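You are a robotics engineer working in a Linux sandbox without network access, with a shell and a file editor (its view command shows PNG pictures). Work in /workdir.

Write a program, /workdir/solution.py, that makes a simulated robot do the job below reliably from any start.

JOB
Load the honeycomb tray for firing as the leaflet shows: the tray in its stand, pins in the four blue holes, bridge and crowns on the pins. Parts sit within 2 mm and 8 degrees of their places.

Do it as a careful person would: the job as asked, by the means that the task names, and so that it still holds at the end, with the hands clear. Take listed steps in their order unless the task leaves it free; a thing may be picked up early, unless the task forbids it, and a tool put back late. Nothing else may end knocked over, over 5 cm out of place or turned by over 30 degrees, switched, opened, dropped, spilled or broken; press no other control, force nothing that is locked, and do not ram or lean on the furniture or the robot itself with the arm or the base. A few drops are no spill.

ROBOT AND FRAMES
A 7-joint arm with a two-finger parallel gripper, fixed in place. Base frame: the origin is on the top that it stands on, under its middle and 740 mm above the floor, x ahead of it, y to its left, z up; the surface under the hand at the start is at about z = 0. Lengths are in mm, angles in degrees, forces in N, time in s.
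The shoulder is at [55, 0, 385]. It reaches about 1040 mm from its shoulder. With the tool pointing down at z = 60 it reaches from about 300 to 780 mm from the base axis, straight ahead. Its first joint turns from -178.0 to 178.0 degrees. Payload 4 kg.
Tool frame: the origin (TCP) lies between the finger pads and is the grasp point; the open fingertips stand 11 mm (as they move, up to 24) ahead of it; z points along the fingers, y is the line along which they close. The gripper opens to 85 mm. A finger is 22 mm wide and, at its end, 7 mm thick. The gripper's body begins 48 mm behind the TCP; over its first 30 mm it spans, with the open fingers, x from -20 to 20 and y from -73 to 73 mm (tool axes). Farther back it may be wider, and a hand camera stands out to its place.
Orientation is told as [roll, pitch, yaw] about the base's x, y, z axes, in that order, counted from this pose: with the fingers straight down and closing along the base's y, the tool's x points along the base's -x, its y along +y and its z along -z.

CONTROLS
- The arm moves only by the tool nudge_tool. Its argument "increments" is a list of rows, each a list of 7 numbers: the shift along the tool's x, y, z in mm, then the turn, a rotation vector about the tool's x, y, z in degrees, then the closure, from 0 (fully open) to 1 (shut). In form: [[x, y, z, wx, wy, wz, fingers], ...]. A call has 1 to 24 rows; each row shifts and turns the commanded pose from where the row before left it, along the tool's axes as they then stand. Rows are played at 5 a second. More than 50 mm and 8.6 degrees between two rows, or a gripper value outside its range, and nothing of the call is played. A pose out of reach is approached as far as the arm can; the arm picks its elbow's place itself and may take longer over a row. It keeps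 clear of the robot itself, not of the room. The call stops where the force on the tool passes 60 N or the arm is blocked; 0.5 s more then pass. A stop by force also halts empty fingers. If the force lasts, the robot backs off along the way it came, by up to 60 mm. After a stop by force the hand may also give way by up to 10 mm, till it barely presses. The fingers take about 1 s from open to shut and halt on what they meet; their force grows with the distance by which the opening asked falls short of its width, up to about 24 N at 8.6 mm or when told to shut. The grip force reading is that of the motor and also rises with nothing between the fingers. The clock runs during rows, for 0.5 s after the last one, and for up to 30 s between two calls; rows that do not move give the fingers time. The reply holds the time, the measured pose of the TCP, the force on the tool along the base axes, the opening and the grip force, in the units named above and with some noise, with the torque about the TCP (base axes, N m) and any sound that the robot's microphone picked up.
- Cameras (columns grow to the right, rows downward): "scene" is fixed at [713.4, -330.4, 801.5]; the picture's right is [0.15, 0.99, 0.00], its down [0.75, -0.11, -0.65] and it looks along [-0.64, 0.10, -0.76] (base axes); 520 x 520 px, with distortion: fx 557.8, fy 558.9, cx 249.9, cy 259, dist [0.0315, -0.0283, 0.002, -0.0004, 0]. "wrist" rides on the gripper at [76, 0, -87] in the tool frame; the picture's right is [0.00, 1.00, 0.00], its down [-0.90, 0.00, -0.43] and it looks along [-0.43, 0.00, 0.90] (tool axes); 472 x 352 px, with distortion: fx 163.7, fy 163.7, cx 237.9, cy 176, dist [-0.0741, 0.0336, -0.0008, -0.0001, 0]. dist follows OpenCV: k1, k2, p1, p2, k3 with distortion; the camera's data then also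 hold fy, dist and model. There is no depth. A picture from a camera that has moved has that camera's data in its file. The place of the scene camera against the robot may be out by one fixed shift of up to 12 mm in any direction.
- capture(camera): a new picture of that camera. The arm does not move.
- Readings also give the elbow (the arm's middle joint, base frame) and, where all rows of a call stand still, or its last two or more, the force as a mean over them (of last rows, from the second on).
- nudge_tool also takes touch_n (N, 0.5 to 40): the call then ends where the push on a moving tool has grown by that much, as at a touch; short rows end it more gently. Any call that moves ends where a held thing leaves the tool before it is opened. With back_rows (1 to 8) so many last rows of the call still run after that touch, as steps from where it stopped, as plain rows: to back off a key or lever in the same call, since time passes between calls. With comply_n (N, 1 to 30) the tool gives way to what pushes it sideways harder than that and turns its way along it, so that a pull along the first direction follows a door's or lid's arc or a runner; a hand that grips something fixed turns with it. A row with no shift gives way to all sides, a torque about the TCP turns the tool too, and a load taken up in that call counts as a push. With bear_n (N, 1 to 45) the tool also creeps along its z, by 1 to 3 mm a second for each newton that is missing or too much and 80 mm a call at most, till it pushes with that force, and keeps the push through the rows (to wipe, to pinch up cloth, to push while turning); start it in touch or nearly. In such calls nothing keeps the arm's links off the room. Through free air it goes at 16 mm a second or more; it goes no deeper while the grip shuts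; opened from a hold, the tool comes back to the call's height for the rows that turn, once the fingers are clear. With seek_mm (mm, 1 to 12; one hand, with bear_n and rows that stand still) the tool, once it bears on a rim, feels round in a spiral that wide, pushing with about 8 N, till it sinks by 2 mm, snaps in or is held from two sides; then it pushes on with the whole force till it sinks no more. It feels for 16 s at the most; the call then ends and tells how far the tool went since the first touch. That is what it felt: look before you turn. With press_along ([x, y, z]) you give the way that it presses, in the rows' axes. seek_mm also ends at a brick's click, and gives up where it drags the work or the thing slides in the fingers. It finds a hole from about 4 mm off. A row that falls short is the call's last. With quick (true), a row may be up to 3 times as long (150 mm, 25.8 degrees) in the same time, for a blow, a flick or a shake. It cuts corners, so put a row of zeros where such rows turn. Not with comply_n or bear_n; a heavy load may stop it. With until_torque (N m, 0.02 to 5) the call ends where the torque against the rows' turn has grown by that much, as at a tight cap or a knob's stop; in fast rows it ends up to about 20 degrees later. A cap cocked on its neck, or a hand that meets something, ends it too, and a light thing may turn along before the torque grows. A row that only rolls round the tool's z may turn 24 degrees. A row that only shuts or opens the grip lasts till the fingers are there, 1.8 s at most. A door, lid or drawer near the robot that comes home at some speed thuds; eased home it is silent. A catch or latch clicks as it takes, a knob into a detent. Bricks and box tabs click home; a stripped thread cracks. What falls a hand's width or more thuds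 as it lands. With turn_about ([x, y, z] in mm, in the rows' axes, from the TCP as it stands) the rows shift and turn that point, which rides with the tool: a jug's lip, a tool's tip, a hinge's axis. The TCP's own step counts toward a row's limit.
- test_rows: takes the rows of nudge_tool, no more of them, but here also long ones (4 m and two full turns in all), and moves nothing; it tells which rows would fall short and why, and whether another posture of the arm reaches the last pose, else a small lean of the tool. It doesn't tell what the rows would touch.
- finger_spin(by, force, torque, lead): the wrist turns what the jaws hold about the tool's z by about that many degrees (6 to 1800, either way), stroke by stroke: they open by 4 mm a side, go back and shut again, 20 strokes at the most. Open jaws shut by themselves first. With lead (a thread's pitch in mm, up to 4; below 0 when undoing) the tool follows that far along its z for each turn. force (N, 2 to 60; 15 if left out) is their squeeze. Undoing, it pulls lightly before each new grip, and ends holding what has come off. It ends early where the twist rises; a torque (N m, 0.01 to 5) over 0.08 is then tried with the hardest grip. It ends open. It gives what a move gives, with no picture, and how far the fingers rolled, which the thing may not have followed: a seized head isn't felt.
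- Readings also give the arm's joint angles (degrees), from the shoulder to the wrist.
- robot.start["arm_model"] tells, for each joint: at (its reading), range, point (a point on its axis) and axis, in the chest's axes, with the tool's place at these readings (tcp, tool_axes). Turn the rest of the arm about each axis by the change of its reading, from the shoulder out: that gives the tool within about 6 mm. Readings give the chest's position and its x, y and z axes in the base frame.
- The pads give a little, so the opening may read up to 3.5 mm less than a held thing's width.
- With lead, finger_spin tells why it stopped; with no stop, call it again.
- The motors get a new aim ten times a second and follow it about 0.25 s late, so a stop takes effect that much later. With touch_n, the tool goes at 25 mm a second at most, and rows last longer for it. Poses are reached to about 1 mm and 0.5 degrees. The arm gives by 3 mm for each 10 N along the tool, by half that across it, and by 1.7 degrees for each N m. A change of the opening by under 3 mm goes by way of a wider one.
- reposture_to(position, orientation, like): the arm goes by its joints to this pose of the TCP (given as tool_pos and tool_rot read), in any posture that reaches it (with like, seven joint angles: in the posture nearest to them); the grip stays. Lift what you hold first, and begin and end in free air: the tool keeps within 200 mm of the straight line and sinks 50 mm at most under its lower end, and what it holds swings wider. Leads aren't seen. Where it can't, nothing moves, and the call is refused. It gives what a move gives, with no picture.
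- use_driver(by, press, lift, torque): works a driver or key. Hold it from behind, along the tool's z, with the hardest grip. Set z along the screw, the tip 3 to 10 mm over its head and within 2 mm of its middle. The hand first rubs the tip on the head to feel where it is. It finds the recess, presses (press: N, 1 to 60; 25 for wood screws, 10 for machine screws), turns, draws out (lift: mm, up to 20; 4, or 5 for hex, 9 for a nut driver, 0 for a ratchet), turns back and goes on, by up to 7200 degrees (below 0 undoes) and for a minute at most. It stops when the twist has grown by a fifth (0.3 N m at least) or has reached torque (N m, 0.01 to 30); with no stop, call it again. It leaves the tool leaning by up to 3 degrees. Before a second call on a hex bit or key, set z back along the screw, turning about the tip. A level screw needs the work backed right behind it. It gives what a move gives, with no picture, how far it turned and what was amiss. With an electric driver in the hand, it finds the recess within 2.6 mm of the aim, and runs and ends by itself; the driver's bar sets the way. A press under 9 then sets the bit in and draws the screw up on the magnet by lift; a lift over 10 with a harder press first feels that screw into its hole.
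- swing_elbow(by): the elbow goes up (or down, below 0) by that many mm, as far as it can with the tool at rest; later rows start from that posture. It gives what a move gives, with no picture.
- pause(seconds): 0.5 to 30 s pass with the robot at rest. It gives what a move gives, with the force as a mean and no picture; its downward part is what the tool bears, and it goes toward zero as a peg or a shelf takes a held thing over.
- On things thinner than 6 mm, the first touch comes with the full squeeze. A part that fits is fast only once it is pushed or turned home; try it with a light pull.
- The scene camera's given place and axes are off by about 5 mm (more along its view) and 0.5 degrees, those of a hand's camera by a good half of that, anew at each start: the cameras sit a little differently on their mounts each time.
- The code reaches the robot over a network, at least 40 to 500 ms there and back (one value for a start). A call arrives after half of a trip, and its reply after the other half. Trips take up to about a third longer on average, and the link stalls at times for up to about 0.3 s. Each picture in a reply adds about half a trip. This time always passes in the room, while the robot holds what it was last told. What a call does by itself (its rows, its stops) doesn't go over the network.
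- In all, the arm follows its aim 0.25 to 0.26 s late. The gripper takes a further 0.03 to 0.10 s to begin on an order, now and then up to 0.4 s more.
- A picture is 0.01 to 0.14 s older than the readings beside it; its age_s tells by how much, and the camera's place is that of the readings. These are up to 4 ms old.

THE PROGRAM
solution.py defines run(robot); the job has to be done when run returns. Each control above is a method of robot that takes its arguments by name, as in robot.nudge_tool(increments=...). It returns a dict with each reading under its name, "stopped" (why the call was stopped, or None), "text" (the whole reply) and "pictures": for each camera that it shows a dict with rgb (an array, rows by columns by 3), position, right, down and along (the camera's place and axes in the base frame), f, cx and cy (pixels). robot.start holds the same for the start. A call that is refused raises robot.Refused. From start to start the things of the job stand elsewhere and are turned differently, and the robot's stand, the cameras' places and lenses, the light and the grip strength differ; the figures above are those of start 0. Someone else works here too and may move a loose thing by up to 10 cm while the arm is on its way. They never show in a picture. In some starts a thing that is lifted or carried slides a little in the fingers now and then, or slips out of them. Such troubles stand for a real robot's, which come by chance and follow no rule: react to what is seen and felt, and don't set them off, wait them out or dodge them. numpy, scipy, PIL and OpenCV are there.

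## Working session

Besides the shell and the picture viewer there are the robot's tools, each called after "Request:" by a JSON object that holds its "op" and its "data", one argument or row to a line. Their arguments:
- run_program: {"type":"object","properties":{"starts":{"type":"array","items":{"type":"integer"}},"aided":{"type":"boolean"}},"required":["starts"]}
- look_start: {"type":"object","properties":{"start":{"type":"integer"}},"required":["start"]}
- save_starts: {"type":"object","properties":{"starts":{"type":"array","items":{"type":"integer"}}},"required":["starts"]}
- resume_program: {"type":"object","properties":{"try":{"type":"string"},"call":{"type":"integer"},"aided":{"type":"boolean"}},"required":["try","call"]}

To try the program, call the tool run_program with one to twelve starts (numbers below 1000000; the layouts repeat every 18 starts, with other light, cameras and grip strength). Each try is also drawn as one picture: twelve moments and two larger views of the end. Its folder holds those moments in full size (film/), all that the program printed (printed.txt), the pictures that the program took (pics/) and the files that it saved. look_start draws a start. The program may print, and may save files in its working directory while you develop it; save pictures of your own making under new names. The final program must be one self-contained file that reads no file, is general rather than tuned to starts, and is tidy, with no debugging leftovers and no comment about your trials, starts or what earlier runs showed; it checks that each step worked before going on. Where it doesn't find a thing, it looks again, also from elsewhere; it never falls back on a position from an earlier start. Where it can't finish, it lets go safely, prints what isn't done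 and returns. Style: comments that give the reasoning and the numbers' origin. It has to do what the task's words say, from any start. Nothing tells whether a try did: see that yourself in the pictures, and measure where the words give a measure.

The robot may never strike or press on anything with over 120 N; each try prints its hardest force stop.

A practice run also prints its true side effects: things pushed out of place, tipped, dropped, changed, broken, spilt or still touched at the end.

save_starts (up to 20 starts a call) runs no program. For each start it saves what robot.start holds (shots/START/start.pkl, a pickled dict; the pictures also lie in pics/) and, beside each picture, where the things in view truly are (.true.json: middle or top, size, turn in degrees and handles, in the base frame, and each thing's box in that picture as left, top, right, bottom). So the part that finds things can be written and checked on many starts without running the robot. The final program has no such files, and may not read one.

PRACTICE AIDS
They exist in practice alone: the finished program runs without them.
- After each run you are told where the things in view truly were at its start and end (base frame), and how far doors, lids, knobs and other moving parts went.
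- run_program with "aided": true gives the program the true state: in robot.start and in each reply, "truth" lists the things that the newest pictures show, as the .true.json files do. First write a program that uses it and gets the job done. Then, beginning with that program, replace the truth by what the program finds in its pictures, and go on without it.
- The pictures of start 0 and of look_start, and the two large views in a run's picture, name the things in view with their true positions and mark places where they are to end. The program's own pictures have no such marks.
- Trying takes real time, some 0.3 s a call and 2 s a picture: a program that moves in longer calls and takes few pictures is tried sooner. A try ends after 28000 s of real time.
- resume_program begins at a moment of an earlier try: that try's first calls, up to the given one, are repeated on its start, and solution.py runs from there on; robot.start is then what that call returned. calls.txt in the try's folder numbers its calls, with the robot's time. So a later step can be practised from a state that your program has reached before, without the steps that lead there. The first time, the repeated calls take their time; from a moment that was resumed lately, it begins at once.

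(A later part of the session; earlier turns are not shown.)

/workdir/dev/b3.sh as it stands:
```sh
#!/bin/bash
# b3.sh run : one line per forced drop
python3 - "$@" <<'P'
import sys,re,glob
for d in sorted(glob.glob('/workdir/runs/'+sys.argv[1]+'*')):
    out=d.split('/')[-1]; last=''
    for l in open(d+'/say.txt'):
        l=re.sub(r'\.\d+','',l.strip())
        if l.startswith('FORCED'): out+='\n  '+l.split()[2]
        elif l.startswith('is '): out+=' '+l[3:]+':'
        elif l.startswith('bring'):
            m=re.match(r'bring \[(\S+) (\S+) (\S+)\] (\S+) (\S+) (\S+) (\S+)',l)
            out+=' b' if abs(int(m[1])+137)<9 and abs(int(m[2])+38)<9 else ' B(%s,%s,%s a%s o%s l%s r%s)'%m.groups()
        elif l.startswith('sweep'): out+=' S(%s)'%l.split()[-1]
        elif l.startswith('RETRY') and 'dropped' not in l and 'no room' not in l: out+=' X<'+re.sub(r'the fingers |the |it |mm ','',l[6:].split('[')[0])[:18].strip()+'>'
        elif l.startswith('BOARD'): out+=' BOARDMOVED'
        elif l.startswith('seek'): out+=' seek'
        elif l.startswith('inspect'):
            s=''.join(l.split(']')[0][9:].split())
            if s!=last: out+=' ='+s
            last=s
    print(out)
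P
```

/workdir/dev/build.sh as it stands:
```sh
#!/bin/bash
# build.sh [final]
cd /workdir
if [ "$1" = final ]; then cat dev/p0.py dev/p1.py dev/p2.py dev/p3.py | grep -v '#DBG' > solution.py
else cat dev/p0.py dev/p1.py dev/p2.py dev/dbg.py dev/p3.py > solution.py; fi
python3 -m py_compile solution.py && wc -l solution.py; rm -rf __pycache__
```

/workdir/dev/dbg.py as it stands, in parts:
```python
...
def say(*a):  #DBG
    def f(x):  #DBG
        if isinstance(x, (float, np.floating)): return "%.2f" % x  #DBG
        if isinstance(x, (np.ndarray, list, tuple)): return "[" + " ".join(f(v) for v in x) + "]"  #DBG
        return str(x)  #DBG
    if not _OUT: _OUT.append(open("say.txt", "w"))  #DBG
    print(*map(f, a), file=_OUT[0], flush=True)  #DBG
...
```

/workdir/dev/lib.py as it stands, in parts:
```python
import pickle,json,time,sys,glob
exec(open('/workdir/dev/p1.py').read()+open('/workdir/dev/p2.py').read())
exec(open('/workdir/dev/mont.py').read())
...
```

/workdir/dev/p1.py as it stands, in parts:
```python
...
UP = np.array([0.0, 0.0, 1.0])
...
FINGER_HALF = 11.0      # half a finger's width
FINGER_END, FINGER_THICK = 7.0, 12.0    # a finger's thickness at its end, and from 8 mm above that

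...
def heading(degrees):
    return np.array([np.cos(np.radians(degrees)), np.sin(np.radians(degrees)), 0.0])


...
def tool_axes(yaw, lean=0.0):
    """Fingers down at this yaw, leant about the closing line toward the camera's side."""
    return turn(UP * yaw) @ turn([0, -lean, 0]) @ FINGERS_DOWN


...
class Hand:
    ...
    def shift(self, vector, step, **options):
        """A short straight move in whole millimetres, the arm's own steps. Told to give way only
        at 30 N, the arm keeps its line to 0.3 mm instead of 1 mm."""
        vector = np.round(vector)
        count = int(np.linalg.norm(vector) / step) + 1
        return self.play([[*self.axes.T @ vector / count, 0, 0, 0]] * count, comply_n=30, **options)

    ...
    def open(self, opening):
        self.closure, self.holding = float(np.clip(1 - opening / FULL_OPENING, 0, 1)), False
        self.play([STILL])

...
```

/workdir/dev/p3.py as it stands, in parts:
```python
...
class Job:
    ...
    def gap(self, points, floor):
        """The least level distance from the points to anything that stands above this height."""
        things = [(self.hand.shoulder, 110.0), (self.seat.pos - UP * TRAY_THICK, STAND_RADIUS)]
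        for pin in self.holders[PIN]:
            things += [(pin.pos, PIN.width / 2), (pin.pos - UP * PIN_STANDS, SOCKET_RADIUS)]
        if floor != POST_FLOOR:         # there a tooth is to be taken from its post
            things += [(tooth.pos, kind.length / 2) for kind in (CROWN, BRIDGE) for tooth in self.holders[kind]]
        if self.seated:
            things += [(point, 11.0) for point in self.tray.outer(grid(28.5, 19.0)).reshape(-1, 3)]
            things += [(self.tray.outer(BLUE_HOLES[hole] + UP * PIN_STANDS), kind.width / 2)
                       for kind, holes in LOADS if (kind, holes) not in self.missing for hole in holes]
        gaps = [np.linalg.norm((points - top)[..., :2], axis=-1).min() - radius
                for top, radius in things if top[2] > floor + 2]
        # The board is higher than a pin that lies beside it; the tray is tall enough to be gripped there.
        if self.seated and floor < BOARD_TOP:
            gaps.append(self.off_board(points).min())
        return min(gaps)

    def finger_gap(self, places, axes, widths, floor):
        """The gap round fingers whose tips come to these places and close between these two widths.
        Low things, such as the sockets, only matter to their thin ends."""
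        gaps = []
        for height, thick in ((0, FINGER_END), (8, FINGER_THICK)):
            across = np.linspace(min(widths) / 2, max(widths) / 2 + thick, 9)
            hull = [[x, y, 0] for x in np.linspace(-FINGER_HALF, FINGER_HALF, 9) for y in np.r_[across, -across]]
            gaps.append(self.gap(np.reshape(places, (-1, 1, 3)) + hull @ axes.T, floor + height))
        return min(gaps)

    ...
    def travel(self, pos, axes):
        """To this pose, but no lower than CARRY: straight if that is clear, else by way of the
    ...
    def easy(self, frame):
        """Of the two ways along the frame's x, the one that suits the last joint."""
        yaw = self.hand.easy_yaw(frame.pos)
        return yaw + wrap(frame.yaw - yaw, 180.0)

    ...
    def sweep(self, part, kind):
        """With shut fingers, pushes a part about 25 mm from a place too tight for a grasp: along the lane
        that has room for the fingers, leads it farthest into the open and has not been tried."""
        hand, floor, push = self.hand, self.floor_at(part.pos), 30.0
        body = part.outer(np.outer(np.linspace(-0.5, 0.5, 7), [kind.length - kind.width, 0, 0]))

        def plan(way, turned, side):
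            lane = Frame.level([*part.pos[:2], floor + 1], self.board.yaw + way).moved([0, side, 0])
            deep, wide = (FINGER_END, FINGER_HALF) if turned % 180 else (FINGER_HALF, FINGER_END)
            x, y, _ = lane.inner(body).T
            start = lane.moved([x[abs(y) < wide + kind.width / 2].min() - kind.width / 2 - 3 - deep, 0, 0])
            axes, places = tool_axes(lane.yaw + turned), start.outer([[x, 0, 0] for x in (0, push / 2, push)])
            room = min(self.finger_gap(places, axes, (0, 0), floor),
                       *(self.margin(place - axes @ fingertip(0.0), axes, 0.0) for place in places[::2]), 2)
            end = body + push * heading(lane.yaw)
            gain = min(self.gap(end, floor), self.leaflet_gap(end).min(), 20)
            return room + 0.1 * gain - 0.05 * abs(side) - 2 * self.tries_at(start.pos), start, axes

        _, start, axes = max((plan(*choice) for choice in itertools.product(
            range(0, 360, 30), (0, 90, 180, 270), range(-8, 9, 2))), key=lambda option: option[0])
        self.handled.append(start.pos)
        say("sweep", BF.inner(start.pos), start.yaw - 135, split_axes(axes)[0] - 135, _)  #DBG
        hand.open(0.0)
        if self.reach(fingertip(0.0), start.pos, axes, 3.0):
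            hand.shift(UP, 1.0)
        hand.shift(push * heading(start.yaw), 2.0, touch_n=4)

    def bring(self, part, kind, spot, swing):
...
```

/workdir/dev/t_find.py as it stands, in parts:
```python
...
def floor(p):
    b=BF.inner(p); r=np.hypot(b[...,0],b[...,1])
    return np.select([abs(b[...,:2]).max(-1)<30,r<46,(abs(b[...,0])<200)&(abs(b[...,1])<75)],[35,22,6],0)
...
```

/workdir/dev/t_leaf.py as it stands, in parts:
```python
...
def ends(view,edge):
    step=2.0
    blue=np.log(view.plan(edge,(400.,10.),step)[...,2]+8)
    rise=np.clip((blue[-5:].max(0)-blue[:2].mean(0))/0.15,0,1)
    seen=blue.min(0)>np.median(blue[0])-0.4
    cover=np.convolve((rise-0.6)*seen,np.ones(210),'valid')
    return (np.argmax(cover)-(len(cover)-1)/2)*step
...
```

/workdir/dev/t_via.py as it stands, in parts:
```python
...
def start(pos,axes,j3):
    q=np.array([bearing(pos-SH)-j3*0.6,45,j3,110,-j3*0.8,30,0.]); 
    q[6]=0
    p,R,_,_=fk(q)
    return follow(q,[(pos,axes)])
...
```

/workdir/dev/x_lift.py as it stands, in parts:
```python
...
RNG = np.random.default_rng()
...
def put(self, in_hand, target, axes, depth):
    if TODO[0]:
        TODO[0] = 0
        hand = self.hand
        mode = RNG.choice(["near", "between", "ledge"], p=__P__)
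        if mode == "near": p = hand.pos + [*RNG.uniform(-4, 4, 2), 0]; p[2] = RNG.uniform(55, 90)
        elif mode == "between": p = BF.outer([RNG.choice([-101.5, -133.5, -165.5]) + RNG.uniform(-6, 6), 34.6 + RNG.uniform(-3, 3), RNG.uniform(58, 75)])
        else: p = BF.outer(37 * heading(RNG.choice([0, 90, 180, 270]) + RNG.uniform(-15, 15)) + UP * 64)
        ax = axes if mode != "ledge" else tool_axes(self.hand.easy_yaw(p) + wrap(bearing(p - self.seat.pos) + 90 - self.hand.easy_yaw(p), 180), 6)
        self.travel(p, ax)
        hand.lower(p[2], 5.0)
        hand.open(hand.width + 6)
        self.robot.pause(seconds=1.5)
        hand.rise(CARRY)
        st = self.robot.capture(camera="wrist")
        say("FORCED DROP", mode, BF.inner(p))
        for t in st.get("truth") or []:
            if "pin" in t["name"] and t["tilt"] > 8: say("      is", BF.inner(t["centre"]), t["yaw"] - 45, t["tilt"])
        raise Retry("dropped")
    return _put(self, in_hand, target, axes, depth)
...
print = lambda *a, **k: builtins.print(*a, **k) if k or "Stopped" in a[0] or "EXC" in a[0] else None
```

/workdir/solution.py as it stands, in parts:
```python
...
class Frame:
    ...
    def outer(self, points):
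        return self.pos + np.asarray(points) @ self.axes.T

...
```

Request:
{"op": "run_program", "data": {
  "starts": [85,86,87,88],
  "aided": true
}}

```text
start 85: the program ran to its end; ended at 1103 s after 633 calls; force stops 0; side effects: none; picture: runs/046_start85/film.png
truly, at the start (base frame, mm): honeycomb tray middle [314.0, -361.0, 11.0], turned -176.0 degrees; firing pin middle [226.0, -452.0, 20.0], turned -45.0 degrees; firing pin middle [204.0, -430.0, 20.0], turned -45.0 degrees; firing pin middle [181.0, -407.0, 20.0], turned -45.0 degrees; firing pin middle [249.0, -475.0, 20.0], turned -45.0 degrees; unglazed crown middle [57.0, -283.0, 19.0], turned 135.0 degrees; unglazed crown middle [29.0, -254.0, 19.0], turned 135.0 degrees; porcelain bridge middle [85.0, -226.0, 19.0], turned 135.0 degrees; leaflet middle [-86.0, -459.0, 133.0], turned 128.0 degrees; steel tray stand middle [145.0, -322.0, 16.0], turned 135.0 degrees; firing board middle [145.0, -322.0, 10.0], turned 135.0 degrees
truly, at the end (base frame, mm): honeycomb tray middle [145.0, -321.0, 29.0], turned 135.0 degrees; firing pin middle [141.0, -338.0, 40.0], turned -147.0 degrees; firing pin middle [146.0, -300.0, 40.0], turned -65.0 degrees; firing pin middle [167.0, -322.0, 40.0], turned -63.0 degrees; unglazed crown middle [57.0, -282.0, 19.0], turned 135.0 degrees; unglazed crown middle [29.0, -254.0, 19.0], turned 135.0 degrees; porcelain bridge middle [85.0, -226.0, 19.0], turned 135.0 degrees; steel tray stand middle [145.0, -321.0, 16.0], turned 135.0 degrees; firing board middle [145.0, -321.0, 10.0], turned 135.0 degrees; leaflet middle [-86.0, -459.0, 133.0], turned 128.0 degrees
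Stopped: pins done. Not in place: bridge, crown, crown.

start 86: the program ran to its end; ended at 1450 s after 825 calls; force stops 0; side effects: none; picture: runs/046_start86/film.png
truly, at the start (base frame, mm): honeycomb tray middle [322.0, -314.0, 7.0], turned 106.0 degrees; firing pin middle [226.0, -452.0, 20.0], turned -45.0 degrees; firing pin middle [204.0, -430.0, 20.0], turned -45.0 degrees; firing pin middle [181.0, -407.0, 20.0], turned -45.0 degrees; firing pin middle [249.0, -475.0, 20.0], turned -45.0 degrees; unglazed crown middle [57.0, -283.0, 19.0], turned 135.0 degrees; unglazed crown middle [29.0, -254.0, 19.0], turned 135.0 degrees; porcelain bridge middle [85.0, -226.0, 19.0], turned 135.0 degrees; leaflet middle [-20.0, -547.0, 133.0], turned 135.0 degrees; steel tray stand middle [145.0, -322.0, 16.0], turned 135.0 degrees; firing board middle [145.0, -322.0, 10.0], turned 135.0 degrees
truly, at the end (base frame, mm): honeycomb tray middle [146.0, -321.0, 29.0], turned 135.0 degrees; firing pin middle [146.0, -300.0, 40.0], turned -62.0 degrees; firing pin middle [142.0, -338.0, 40.0], turned -156.0 degrees; firing pin middle [129.0, -326.0, 40.0], turned 27.0 degrees; firing pin middle [168.0, -321.0, 40.0], turned -12.0 degrees; unglazed crown middle [58.0, -282.0, 19.0], turned 135.0 degrees; unglazed crown middle [29.0, -254.0, 19.0], turned 135.0 degrees; porcelain bridge middle [85.0, -225.0, 19.0], turned 135.0 degrees; steel tray stand middle [146.0, -321.0, 16.0], turned 135.0 degrees; firing board middle [146.0, -321.0, 10.0], turned 135.0 degrees; leaflet middle [-20.0, -547.0, 133.0], turned 135.0 degrees
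Stopped: pins done. Not in place: bridge, crown, crown.

start 87: the program ran to its end; ended at 1266 s after 651 calls; force stops 0; side effects: none; picture: runs/046_start87/film.png
truly, at the start (base frame, mm): honeycomb tray middle [147.0, -450.0, 11.0], turned -134.0 degrees; firing pin middle [226.0, -452.0, 20.0], turned -45.0 degrees; firing pin middle [204.0, -430.0, 20.0], turned -45.0 degrees; firing pin middle [181.0, -407.0, 20.0], turned -45.0 degrees; firing pin middle [249.0, -475.0, 20.0], turned -45.0 degrees; unglazed crown middle [57.0, -283.0, 19.0], turned 135.0 degrees; unglazed crown middle [29.0, -254.0, 19.0], turned 135.0 degrees; porcelain bridge middle [85.0, -226.0, 19.0], turned 135.0 degrees; leaflet middle [2.0, -530.0, 133.0], turned 134.0 degrees; steel tray stand middle [145.0, -322.0, 16.0], turned 135.0 degrees; firing board middle [145.0, -322.0, 10.0], turned 135.0 degrees
truly, at the end (base frame, mm): honeycomb tray middle [145.0, -321.0, 29.0], turned 135.0 degrees; firing pin middle [128.0, -326.0, 40.0], turned -62.0 degrees; firing pin middle [167.0, -321.0, 40.0], turned -40.0 degrees; firing pin middle [141.0, -338.0, 40.0], turned 87.0 degrees; firing pin middle [146.0, -300.0, 40.0], turned -45.0 degrees; unglazed crown middle [57.0, -283.0, 19.0], turned 135.0 degrees; unglazed crown middle [29.0, -254.0, 19.0], turned 135.0 degrees; porcelain bridge middle [85.0, -226.0, 19.0], turned 135.0 degrees; steel tray stand middle [145.0, -322.0, 16.0], turned 135.0 degrees; firing board middle [145.0, -322.0, 10.0], turned 135.0 degrees; leaflet middle [2.0, -530.0, 133.0], turned 134.0 degrees
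Stopped: pins done. Not in place: bridge, crown, crown.

start 88: the program ran to its end; ended at 891 s after 455 calls; force stops 0; side effects: none; picture: runs/046_start88/film.png
truly, at the start (base frame, mm): honeycomb tray middle [314.0, -420.0, 13.0], turned -74.0 degrees; firing pin middle [226.0, -452.0, 20.0], turned -45.0 degrees; firing pin middle [204.0, -430.0, 20.0], turned -45.0 degrees; firing pin middle [181.0, -407.0, 20.0], turned -45.0 degrees; firing pin middle [249.0, -475.0, 20.0], turned -45.0 degrees; unglazed crown middle [57.0, -283.0, 19.0], turned 135.0 degrees; unglazed crown middle [29.0, -254.0, 19.0], turned 135.0 degrees; porcelain bridge middle [85.0, -226.0, 19.0], turned 135.0 degrees; leaflet middle [-50.0, -523.0, 133.0], turned 141.0 degrees; steel tray stand middle [145.0, -322.0, 16.0], turned 135.0 degrees; firing board middle [145.0, -322.0, 10.0], turned 135.0 degrees
truly, at the end (base frame, mm): honeycomb tray middle [144.0, -318.0, 29.0], turned 136.0 degrees; firing pin middle [144.0, -297.0, 40.0], turned 65.0 degrees; firing pin middle [140.0, -335.0, 40.0], turned -107.0 degrees; firing pin middle [127.0, -322.0, 40.0], turned 9.0 degrees; firing pin middle [165.0, -318.0, 40.0], turned -27.0 degrees; unglazed crown middle [56.0, -280.0, 19.0], turned 136.0 degrees; unglazed crown middle [27.0, -252.0, 19.0], turned 136.0 degrees; porcelain bridge middle [83.0, -222.0, 19.0], turned 136.0 degrees; steel tray stand middle [145.0, -318.0, 16.0], turned 136.0 degrees; firing board middle [145.0, -318.0, 10.0], turned 136.0 degrees; leaflet middle [-50.0, -523.0, 133.0], turned 141.0 degrees
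Stopped: pins done. Not in place: bridge, crown, crown.
```

```bash
cd /workdir && bash dev/b3.sh 046
```

```text
046_start85 =0000
  between [-163 28 8] -103 90: B(-162,28,6 a90 o-9 l0 r3) b =1000
  between B(-104,37,6 a90 o-4 l0 r4) X<does not come free> B(-168,31,6 a180 o-4 l0 r-2) S(2) B(20,26,34 a0 o9 l0 r2) X<closed to 0 instea> B(-103,36,6 a90 o-9 l0 r3) S(2) B(-104,46,6 a0 o-9 l0 r3) b =1100
  ledge [55 9 8] 123 90: B(55,9,6 a90 o9 l0 r4) b =1110
  between [-137 40 8] -34 90: B(-138,40,6 a90 o9 l0 r-2) S(3) B(-137,40,6 a180 o8 l24 r-3) X<closed to 0 instea> B(-137,40,6 a180 o8 l24 r-3) S(2) B(-131,36,6 a90 o-4 l0 r3) b =1111
046_start86 =0000
  ledge [55 -12 8] 104 90: B(55,-10,6 a90 o9 l0 r3) b =1000
  between B(-0,-20,34 a0 o0 l0 r4) X<closed to 0 instea> B(-3,-6,34 a0 o0 l0 r4) X<closed to 0 instea> B(-131,36,6 a0 o-4 l0 r-4) S(3) B(-129,47,6 a0 o-9 l0 r4) b =1100
  between B(-160,40,6 a270 o9 l0 r4) X<does not come free> B(-158,49,6 a0 o-9 l0 r4) b =1110
  between [-130 43 8] -133 90: B(-130,43,6 a90 o9 l0 r0) X<closed to 0 instea> B(-129,43,6 a90 o9 l0 r0) X<closed to 0 instea> B(-129,43,6 a90 o9 l0 r0) X<closed to 0 instea> B(-130,43,6 a90 o9 l0 r0) S(3) B(-130,43,6 a90 o9 l0 r0) X<closed to 0 instea> B(2,-19,34 a0 o-9 l0 r4) S(3) B(-129,43,6 a90 o9 l0 r0) S(2) B(-145,45,6 a90 o0 l0 r-1) S(2) B(-147,42,6 a90 o-9 l0 r1) S(1) B(-141,42,6 a180 o8 l24 r-1) S(2) B(-143,55,6 a90 o0 l0 r3) b =1111
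046_start87 =0000
  near [-161 50 8] -45 90: B(-161,50,6 a180 o-4 l0 r4) b =1000
  between [-137 23 8] -99 90: B(-137,21,6 a180 o-9 l0 r2) b =1100
  between B(-172,37,6 a90 o-9 l0 r-0) S(2) B(-192,54,6 a0 o4 l0 r4) X<closed to 0 instea> B(-189,53,6 a0 o9 l0 r4) S(4) B(2,-2,35 a90 o-4 l0 r4) X<closed to 0 instea> B(-103,29,6 a0 o0 l0 r-2) S(2) X<a pin was not foun> =1110 B(-138,37,6 a90 o9 l0 r4)
  ledge [-4 -52 8] -18 90: B(-5,-52,6 a90 o9 l0 r2) b X<slipped out of> B(-78,2,6 a0 o0 l0 r4) b seek =1111
046_start88 =0000
  between B(-142,34,6 a90 o0 l0 r0) X<does not come free> BOARDMOVED B(-129,47,6 a0 o-9 l0 r4) b =1000
  between [-105 55 8] 9 90: B(-106,55,6 a180 o4 l0 r3) b =1100
  near [-156 11 8] -125 90: B(-157,11,6 a0 o0 l0 r4) b =1110
  ledge [-36 41 8] 6 90: B(-35,41,6 a120 o-4 l0 r4) =1111
```

```bash
cd /workdir && python3 - <<'E'
import re
for run in ('046_start86','046_start85'):
    L=[l.strip() for l in open(f'runs/{run}/say.txt')]
    i=[k for k,l in enumerate(L) if l.startswith('FORCED')][3]
    print(run)
    for l in L[i:]:
        if l.startswith(('bring','sweep','floor at','RETRY','is ')):
            l=re.sub(r'(\.\d)\d',r'\1',l)
            if l.startswith('RETRY'): l='   R '+l[6:28]+' ['+l.split('[')[-1]
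            if l.startswith('floor'): l='   '+l.split(']')[0]
            print(l.replace(' swing 0.0',''),end='\n' if l.startswith('   R') else ' ')
    print()
E
```

```text
046_start86
is [-130.8 43.1 8.0] -133.0 90    R dropped [215.2 -444.1  [-135.9 36.7 94.8]
bring [-130.0 43.3 6.0] 90 9 0 0.1    floor at [-130.5 43.6 14.4    R the fingers closed to  [-124.3 37.5 39.1]
bring [-129.7 43.5 6.0] 90 9 0 0.2    floor at [-128.9 43.8 14.5    R the fingers closed to  [-122.3 37.7 39.3]
bring [-129.6 43.2 6.0] 90 9 0 0.6    floor at [-129.1 43.4 14.2    R the fingers closed to  [-122.6 37.4 39.1]
bring [-130.3 43.0 6.0] 90 9 0 0.3 sweep [-134.2 19.1 7.0] -269.8 -269.8 3.0    R the fingers had no roo [-133.8 21.2 30.9]
bring [-130.2 43.3 6.0] 90 9 0 0.0    floor at [-130.6 43.2 14.3    R the fingers closed to  [-124.1 37.1 39.1]
bring [2.8 -19.9 34.8] 0 -9 0 4 sweep [-8.8 -7.8 35.8] -59.8 30.2 3.8    R the fingers had no roo [6.1 -34.1 60.8]
bring [-129.8 43.1 6.0] 90 9 0 0.6 sweep [-106.6 51.1 7.0] -179.8 0.2 2.2    R the fingers had no roo [-137.2 50.7 30.3]
bring [-145.9 45.2 6.0] 90 0 0 -1.1 sweep [-123.6 51.2 7.0] -179.8 0.2 2.2    R the fingers had no roo [-152.8 50.8 30.9]
bring [-147.0 42.2 6.0] 90 -9 0 1.2 sweep [-173.6 50.1 7.0] 0.2 0.2 1.0    R the fingers had no roo [-156.9 50.7 30.6]
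bring [-141.6 42.3 6.0] 180 8 24 -1.0 sweep [-133.5 25.9 7.0] -269.8 -269.8 2.7    floor at [-133.4 25.7 8.9    R the fingers had no roo [-134.2 56.2 34.3]
bring [-143.5 55.3 6.0] 90 0 0 3.7 bring [-138.5 -38.1 6.0] 180 0 0 4 swing 119.2    floor at [-139.3 -37.8 6.1 
046_start85
is [-137.8 40.3 8.0] -34.0 90    R dropped [214.9 -441.2  [-133.7 34.8 95.6]
bring [-138.1 40.4 6.0] 90 9 0 -2.1 sweep [-134.0 18.3 7.0] -269.8 -269.8 3.1    R the fingers had no roo [-133.6 23.1 31.0]
bring [-137.8 40.7 6.0] 180 8 24 -3.2    floor at [-138.5 40.4 16.5    R the fingers closed to  [-141.1 41.5 41.7]
bring [-137.6 40.7 6.0] 180 8 24 -3.4 sweep [-133.6 58.7 7.0] -89.8 -89.8 2.3    R the fingers had no roo [-132.3 49.5 30.2]
bring [-131.4 36.0 6.0] 90 -4 0 3.2 bring [-137.3 -37.7 6.0] 0 0 0 4 swing -162.7    floor at [-137.0 -37.7 6.0    floor at [-136.9 -38.3 5.8 
```

```bash
cd /workdir && python3 - <<'E'
def rep(a,b):
    global s
    assert s.count(a)==1,(s.count(a),a)
    s=s.replace(a,b)
p='/workdir/dev/p1.py'
s=open(p).read()
rep("and from 8 mm above that","and from 5.5 mm above that")
open(p,'w').write(s)
p='/workdir/dev/p3.py'
s=open(p).read()
rep('''        """The least level distance from the points to anything that stands above this height."""''','''        """The least level distance from the points to anything that stands over 2 mm above this floor."""''')
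rep('''        Low things, such as the sockets, only matter to their thin ends."""
        gaps = []
        for height, thick in ((0, FINGER_END), (8, FINGER_THICK)):''','''        Low things only matter to their thin ends."""
        gaps = []
        for height, thick in ((0, FINGER_END), (3.5, FINGER_THICK)):''')
rep('''            room = min(self.finger_gap(places, axes, (0, 0), floor),
''','''            room = min(np.mean([self.finger_gap(places, axes, (0, 0), floor + higher) for higher in (0, 3.5)]),
''')
rep('''        hand.shift(push * heading(start.yaw), 2.0, touch_n=4)
''','''        # Only the fingers' thin ends pass between two sockets; 4 mm up, they still take a pin along.
        for higher in (2, 1, 0):
            if hand.shift((start.outer([push, 0, 0]) - hand.pos) * [1, 1, 0], 1.5, touch_n=3):
                break
            hand.shift(UP * higher, 1.0)
''')
open(p,'w').write(s)
p='/workdir/dev/x_lift.py'
s=open(p).read()
rep('''ax = axes if mode != "ledge" else''','''ax = axes if mode == "near" else tool_axes(self.easy(self.board) + RNG.uniform(-50, 50), RNG.uniform(4, 9)) if mode == "between" else''')
rep('''        self.travel(p, ax)
''','''        if mode == "between": p = p - (ax @ in_hand) * [1, 1, 0]
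        self.handled = []
        self.travel(p, ax)
''')
open(p,'w').write(s)
E
bash dev/build.sh && sed 's/__P__/[0.1,0.9,0.0]/' dev/x_lift.py >> solution.py
```

```text
1574 solution.py
```

Request:
{"op": "run_program", "data": {
  "starts": [89,90,91],
  "aided": true
}}

```text
start 89: the program ran to its end; ended at 977 s after 551 calls; force stops 0; side effects: none; picture: runs/047_start89/film.png
truly, at the start (base frame, mm): honeycomb tray middle [327.0, -456.0, 10.0], turned -51.0 degrees; firing pin middle [226.0, -452.0, 20.0], turned -45.0 degrees; firing pin middle [204.0, -430.0, 20.0], turned -45.0 degrees; firing pin middle [181.0, -407.0, 20.0], turned -45.0 degrees; firing pin middle [249.0, -475.0, 20.0], turned -45.0 degrees; unglazed crown middle [57.0, -283.0, 19.0], turned 135.0 degrees; unglazed crown middle [29.0, -254.0, 19.0], turned 135.0 degrees; porcelain bridge middle [85.0, -226.0, 19.0], turned 135.0 degrees; steel tray stand middle [145.0, -322.0, 16.0], turned 135.0 degrees; firing board middle [145.0, -322.0, 10.0], turned 135.0 degrees
truly, at the end (base frame, mm): honeycomb tray middle [145.0, -322.0, 29.0], turned 135.0 degrees; firing pin middle [141.0, -339.0, 40.0], turned 81.0 degrees; firing pin middle [145.0, -301.0, 40.0], turned 153.0 degrees; firing pin middle [128.0, -327.0, 40.0], turned 27.0 degrees; firing pin middle [166.0, -322.0, 40.0], turned 151.0 degrees; unglazed crown middle [57.0, -283.0, 19.0], turned 135.0 degrees; unglazed crown middle [29.0, -254.0, 19.0], turned 135.0 degrees; porcelain bridge middle [85.0, -226.0, 19.0], turned 135.0 degrees; steel tray stand middle [145.0, -322.0, 16.0], turned 135.0 degrees; firing board middle [145.0, -322.0, 10.0], turned 135.0 degrees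; leaflet middle [-49.0, -489.0, 133.0], turned 127.0 degrees
Stopped: pins done. Not in place: bridge, crown, crown.

start 90: the program ran to its end; ended at 944 s after 558 calls; force stops 0; side effects: none; picture: runs/047_start90/film.png
truly, at the start (base frame, mm): honeycomb tray middle [226.0, -206.0, 7.0], turned -5.0 degrees; firing pin middle [226.0, -452.0, 20.0], turned -45.0 degrees; firing pin middle [204.0, -430.0, 20.0], turned -45.0 degrees; firing pin middle [181.0, -407.0, 20.0], turned -45.0 degrees; firing pin middle [249.0, -475.0, 20.0], turned -45.0 degrees; unglazed crown middle [57.0, -283.0, 19.0], turned 135.0 degrees; unglazed crown middle [29.0, -254.0, 19.0], turned 135.0 degrees; porcelain bridge middle [85.0, -226.0, 19.0], turned 135.0 degrees
truly, at the end (base frame, mm): honeycomb tray middle [146.0, -322.0, 29.0], turned 135.0 degrees; firing pin middle [145.0, -301.0, 40.0], turned -119.0 degrees; firing pin middle [141.0, -339.0, 40.0], turned -49.0 degrees; firing pin middle [129.0, -326.0, 40.0], turned -110.0 degrees; firing pin middle [167.0, -322.0, 40.0], turned -49.0 degrees; unglazed crown middle [57.0, -283.0, 19.0], turned 135.0 degrees; unglazed crown middle [29.0, -254.0, 19.0], turned 135.0 degrees; porcelain bridge middle [85.0, -226.0, 19.0], turned 135.0 degrees; steel tray stand middle [145.0, -322.0, 16.0], turned 135.0 degrees; firing board middle [145.0, -322.0, 10.0], turned 135.0 degrees; leaflet middle [-29.0, -507.0, 133.0], turned 133.0 degrees
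Stopped: pins done. Not in place: bridge, crown, crown.

start 91: the program ran to its end; ended at 1154 s after 686 calls; force stops 0; side effects: none; picture: runs/047_start91/film.png
truly, at the start (base frame, mm): honeycomb tray middle [358.0, -341.0, 7.0], turned -13.0 degrees; firing pin middle [226.0, -452.0, 20.0], turned -45.0 degrees; firing pin middle [204.0, -430.0, 20.0], turned -45.0 degrees; firing pin middle [181.0, -407.0, 20.0], turned -45.0 degrees; firing pin middle [249.0, -475.0, 20.0], turned -45.0 degrees; unglazed crown middle [57.0, -283.0, 19.0], turned 135.0 degrees; unglazed crown middle [29.0, -254.0, 19.0], turned 135.0 degrees; porcelain bridge middle [85.0, -226.0, 19.0], turned 135.0 degrees; leaflet middle [-138.0, -420.0, 133.0], turned 141.0 degrees; steel tray stand middle [145.0, -322.0, 16.0], turned 135.0 degrees; firing board middle [145.0, -322.0, 10.0], turned 135.0 degrees
truly, at the end (base frame, mm): honeycomb tray middle [145.0, -322.0, 29.0], turned 135.0 degrees; firing pin middle [145.0, -300.0, 40.0], turned 7.0 degrees; firing pin middle [141.0, -338.0, 40.0], turned 144.0 degrees; firing pin middle [129.0, -326.0, 40.0], turned -117.0 degrees; firing pin middle [166.0, -321.0, 40.0], turned -23.0 degrees; unglazed crown middle [57.0, -283.0, 19.0], turned 135.0 degrees; unglazed crown middle [29.0, -254.0, 19.0], turned 135.0 degrees; porcelain bridge middle [85.0, -226.0, 19.0], turned 135.0 degrees; steel tray stand middle [145.0, -322.0, 16.0], turned 135.0 degrees; firing board middle [145.0, -322.0, 10.0], turned 135.0 degrees; leaflet middle [-138.0, -420.0, 133.0], turned 141.0 degrees
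Stopped: pins done. Not in place: bridge, crown, crown.
```

```bash
cd /workdir && bash dev/b3.sh 047
```

```text
047_start89 X<slipped out of> =0000
  between [-100 22 8] -127 90: B(-100,21,6 a0 o0 l0 r-3) S(3) B(-85,24,6 a90 o9 l0 r1) b =1000
  between [-133 13 8] -164 90: B(-134,12,6 a90 o9 l0 r4) X<closed to 0 instea> B(-117,-54,6 a0 o0 l0 r4) b =1100
  between [-169 45 8] 63 90: B(-168,45,6 a0 o0 l0 r-3) S(2) B(-186,43,6 a90 o-9 l0 r4) b =1110
  between [-152 21 8] 41 90: B(-153,19,6 a0 o9 l0 r3) b =1111
047_start90 =0000
  between [-163 60 8] 15 90: B(-163,60,6 a180 o0 l0 r3) b =1000
  between [-133 26 8] 38 90: B(-134,24,6 a0 o-4 l0 r-4) S(1) B(-124,27,6 a180 o0 l0 r-5) S(0) B(-124,28,6 a90 o-9 l0 r-2) =1100 B(-124,28,6 a90 o-9 l0 r-2) S(-0) B(-124,17,6 a90 o9 l0 r4) b
  between [-176 62 8] -179 90: B(-176,62,6 a180 o0 l0 r2) b =1110
  between [-110 57 8] 63 90: B(-110,57,6 a0 o0 l0 r4) b =1111
047_start91 =0000
  between [-171 24 8] 17 90: B(-171,22,6 a0 o-9 l0 r-2) S(2) B(-152,26,6 a90 o-9 l0 r-1) S(0) B(-153,25,6 a180 o0 l0 r-5) X<hand met something> B(-153,25,6 a180 o0 l0 r-5) S(0) B(-149,24,6 a90 o9 l0 r2) b =1000
  between [-135 31 9] -45 90: B(-134,31,6 a0 o0 l0 r-5) S(0) B(-136,26,6 a90 o9 l0 r0) b =1100
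  between [-150 24 8] -157 90: B(-150,24,6 a90 o0 l0 r-0) S(1) B(-151,25,6 a180 o4 l0 r-5) X<closed to 0 instea> B(-151,25,6 a90 o0 l0 r-2) S(1) B(-149,24,6 a90 o9 l0 r1) S(1) B(-149,24,6 a90 o9 l0 r1) b X<slipped out of> B(-110,-49,6 a0 o0 l0 r4) b =1110
  near =1111
```

```bash
cd /workdir && ls && ls dev && cat dev/build.sh && cat dev/force.sh && wc -l dev/p*.py
```

```text
dev
dev_bak1
dev_bak2
dev_bak3
dev_bak4
dev_bak5
dev_bak6
final_v2.py
pics
runs
shots
solution.py
start0
b2.sh
b3.sh
base0.py
brief.sh
build.sh
collect.py
dbg.py
force.sh
lib.py
mont.py
n_find.py
p0.py
p1.py
p2.py
p3.py
plot.py
t_130.py
t_130b.py
t_131.py
t_arm.py
t_bias.py
t_coarse.py
t_cr.py
t_dark.py
t_fallen.py
t_find.py
t_j.py
t_leaf.py
t_m.py
t_new.py
t_new2.py
t_nov.py
t_pin.py
t_pose.py
t_pose2.py
t_sight.py
t_small.py
t_state.py
t_steps.py
t_stray.py
t_trace.py
t_track.py
t_via.py
t_way.py
v0.py
x_data.py
x_drop.py
x_force.py
x_gauge.py
x_lean.py
x_lie.py
x_lift.py
x_near.py
x_push.py
x_table.py
x_touch.py
#!/bin/bash
# build.sh [final]
cd /workdir
if [ "$1" = final ]; then cat dev/p0.py dev/p1.py dev/p2.py dev/p3.py | grep -v '#DBG' > solution.py
else cat dev/p0.py dev/p1.py dev/p2.py dev/dbg.py dev/p3.py > solution.py; fi
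python3 -m py_compile solution.py && wc -l solution.py; rm -rf __pycache__
#!/bin/bash
# force.sh pin crown bridge tray
cd /workdir; bash dev/build.sh
sed "s/__PIN__/$1/g;s/__CROWN__/$2/g;s/__BRIDGE__/$3/g;s/__TRAY__/$4/g" dev/x_force.py >> solution.py
   10 dev/p0.py
  231 dev/p1.py
  504 dev/p2.py
  804 dev/p3.py
   17 dev/plot.py
 1566 total
```

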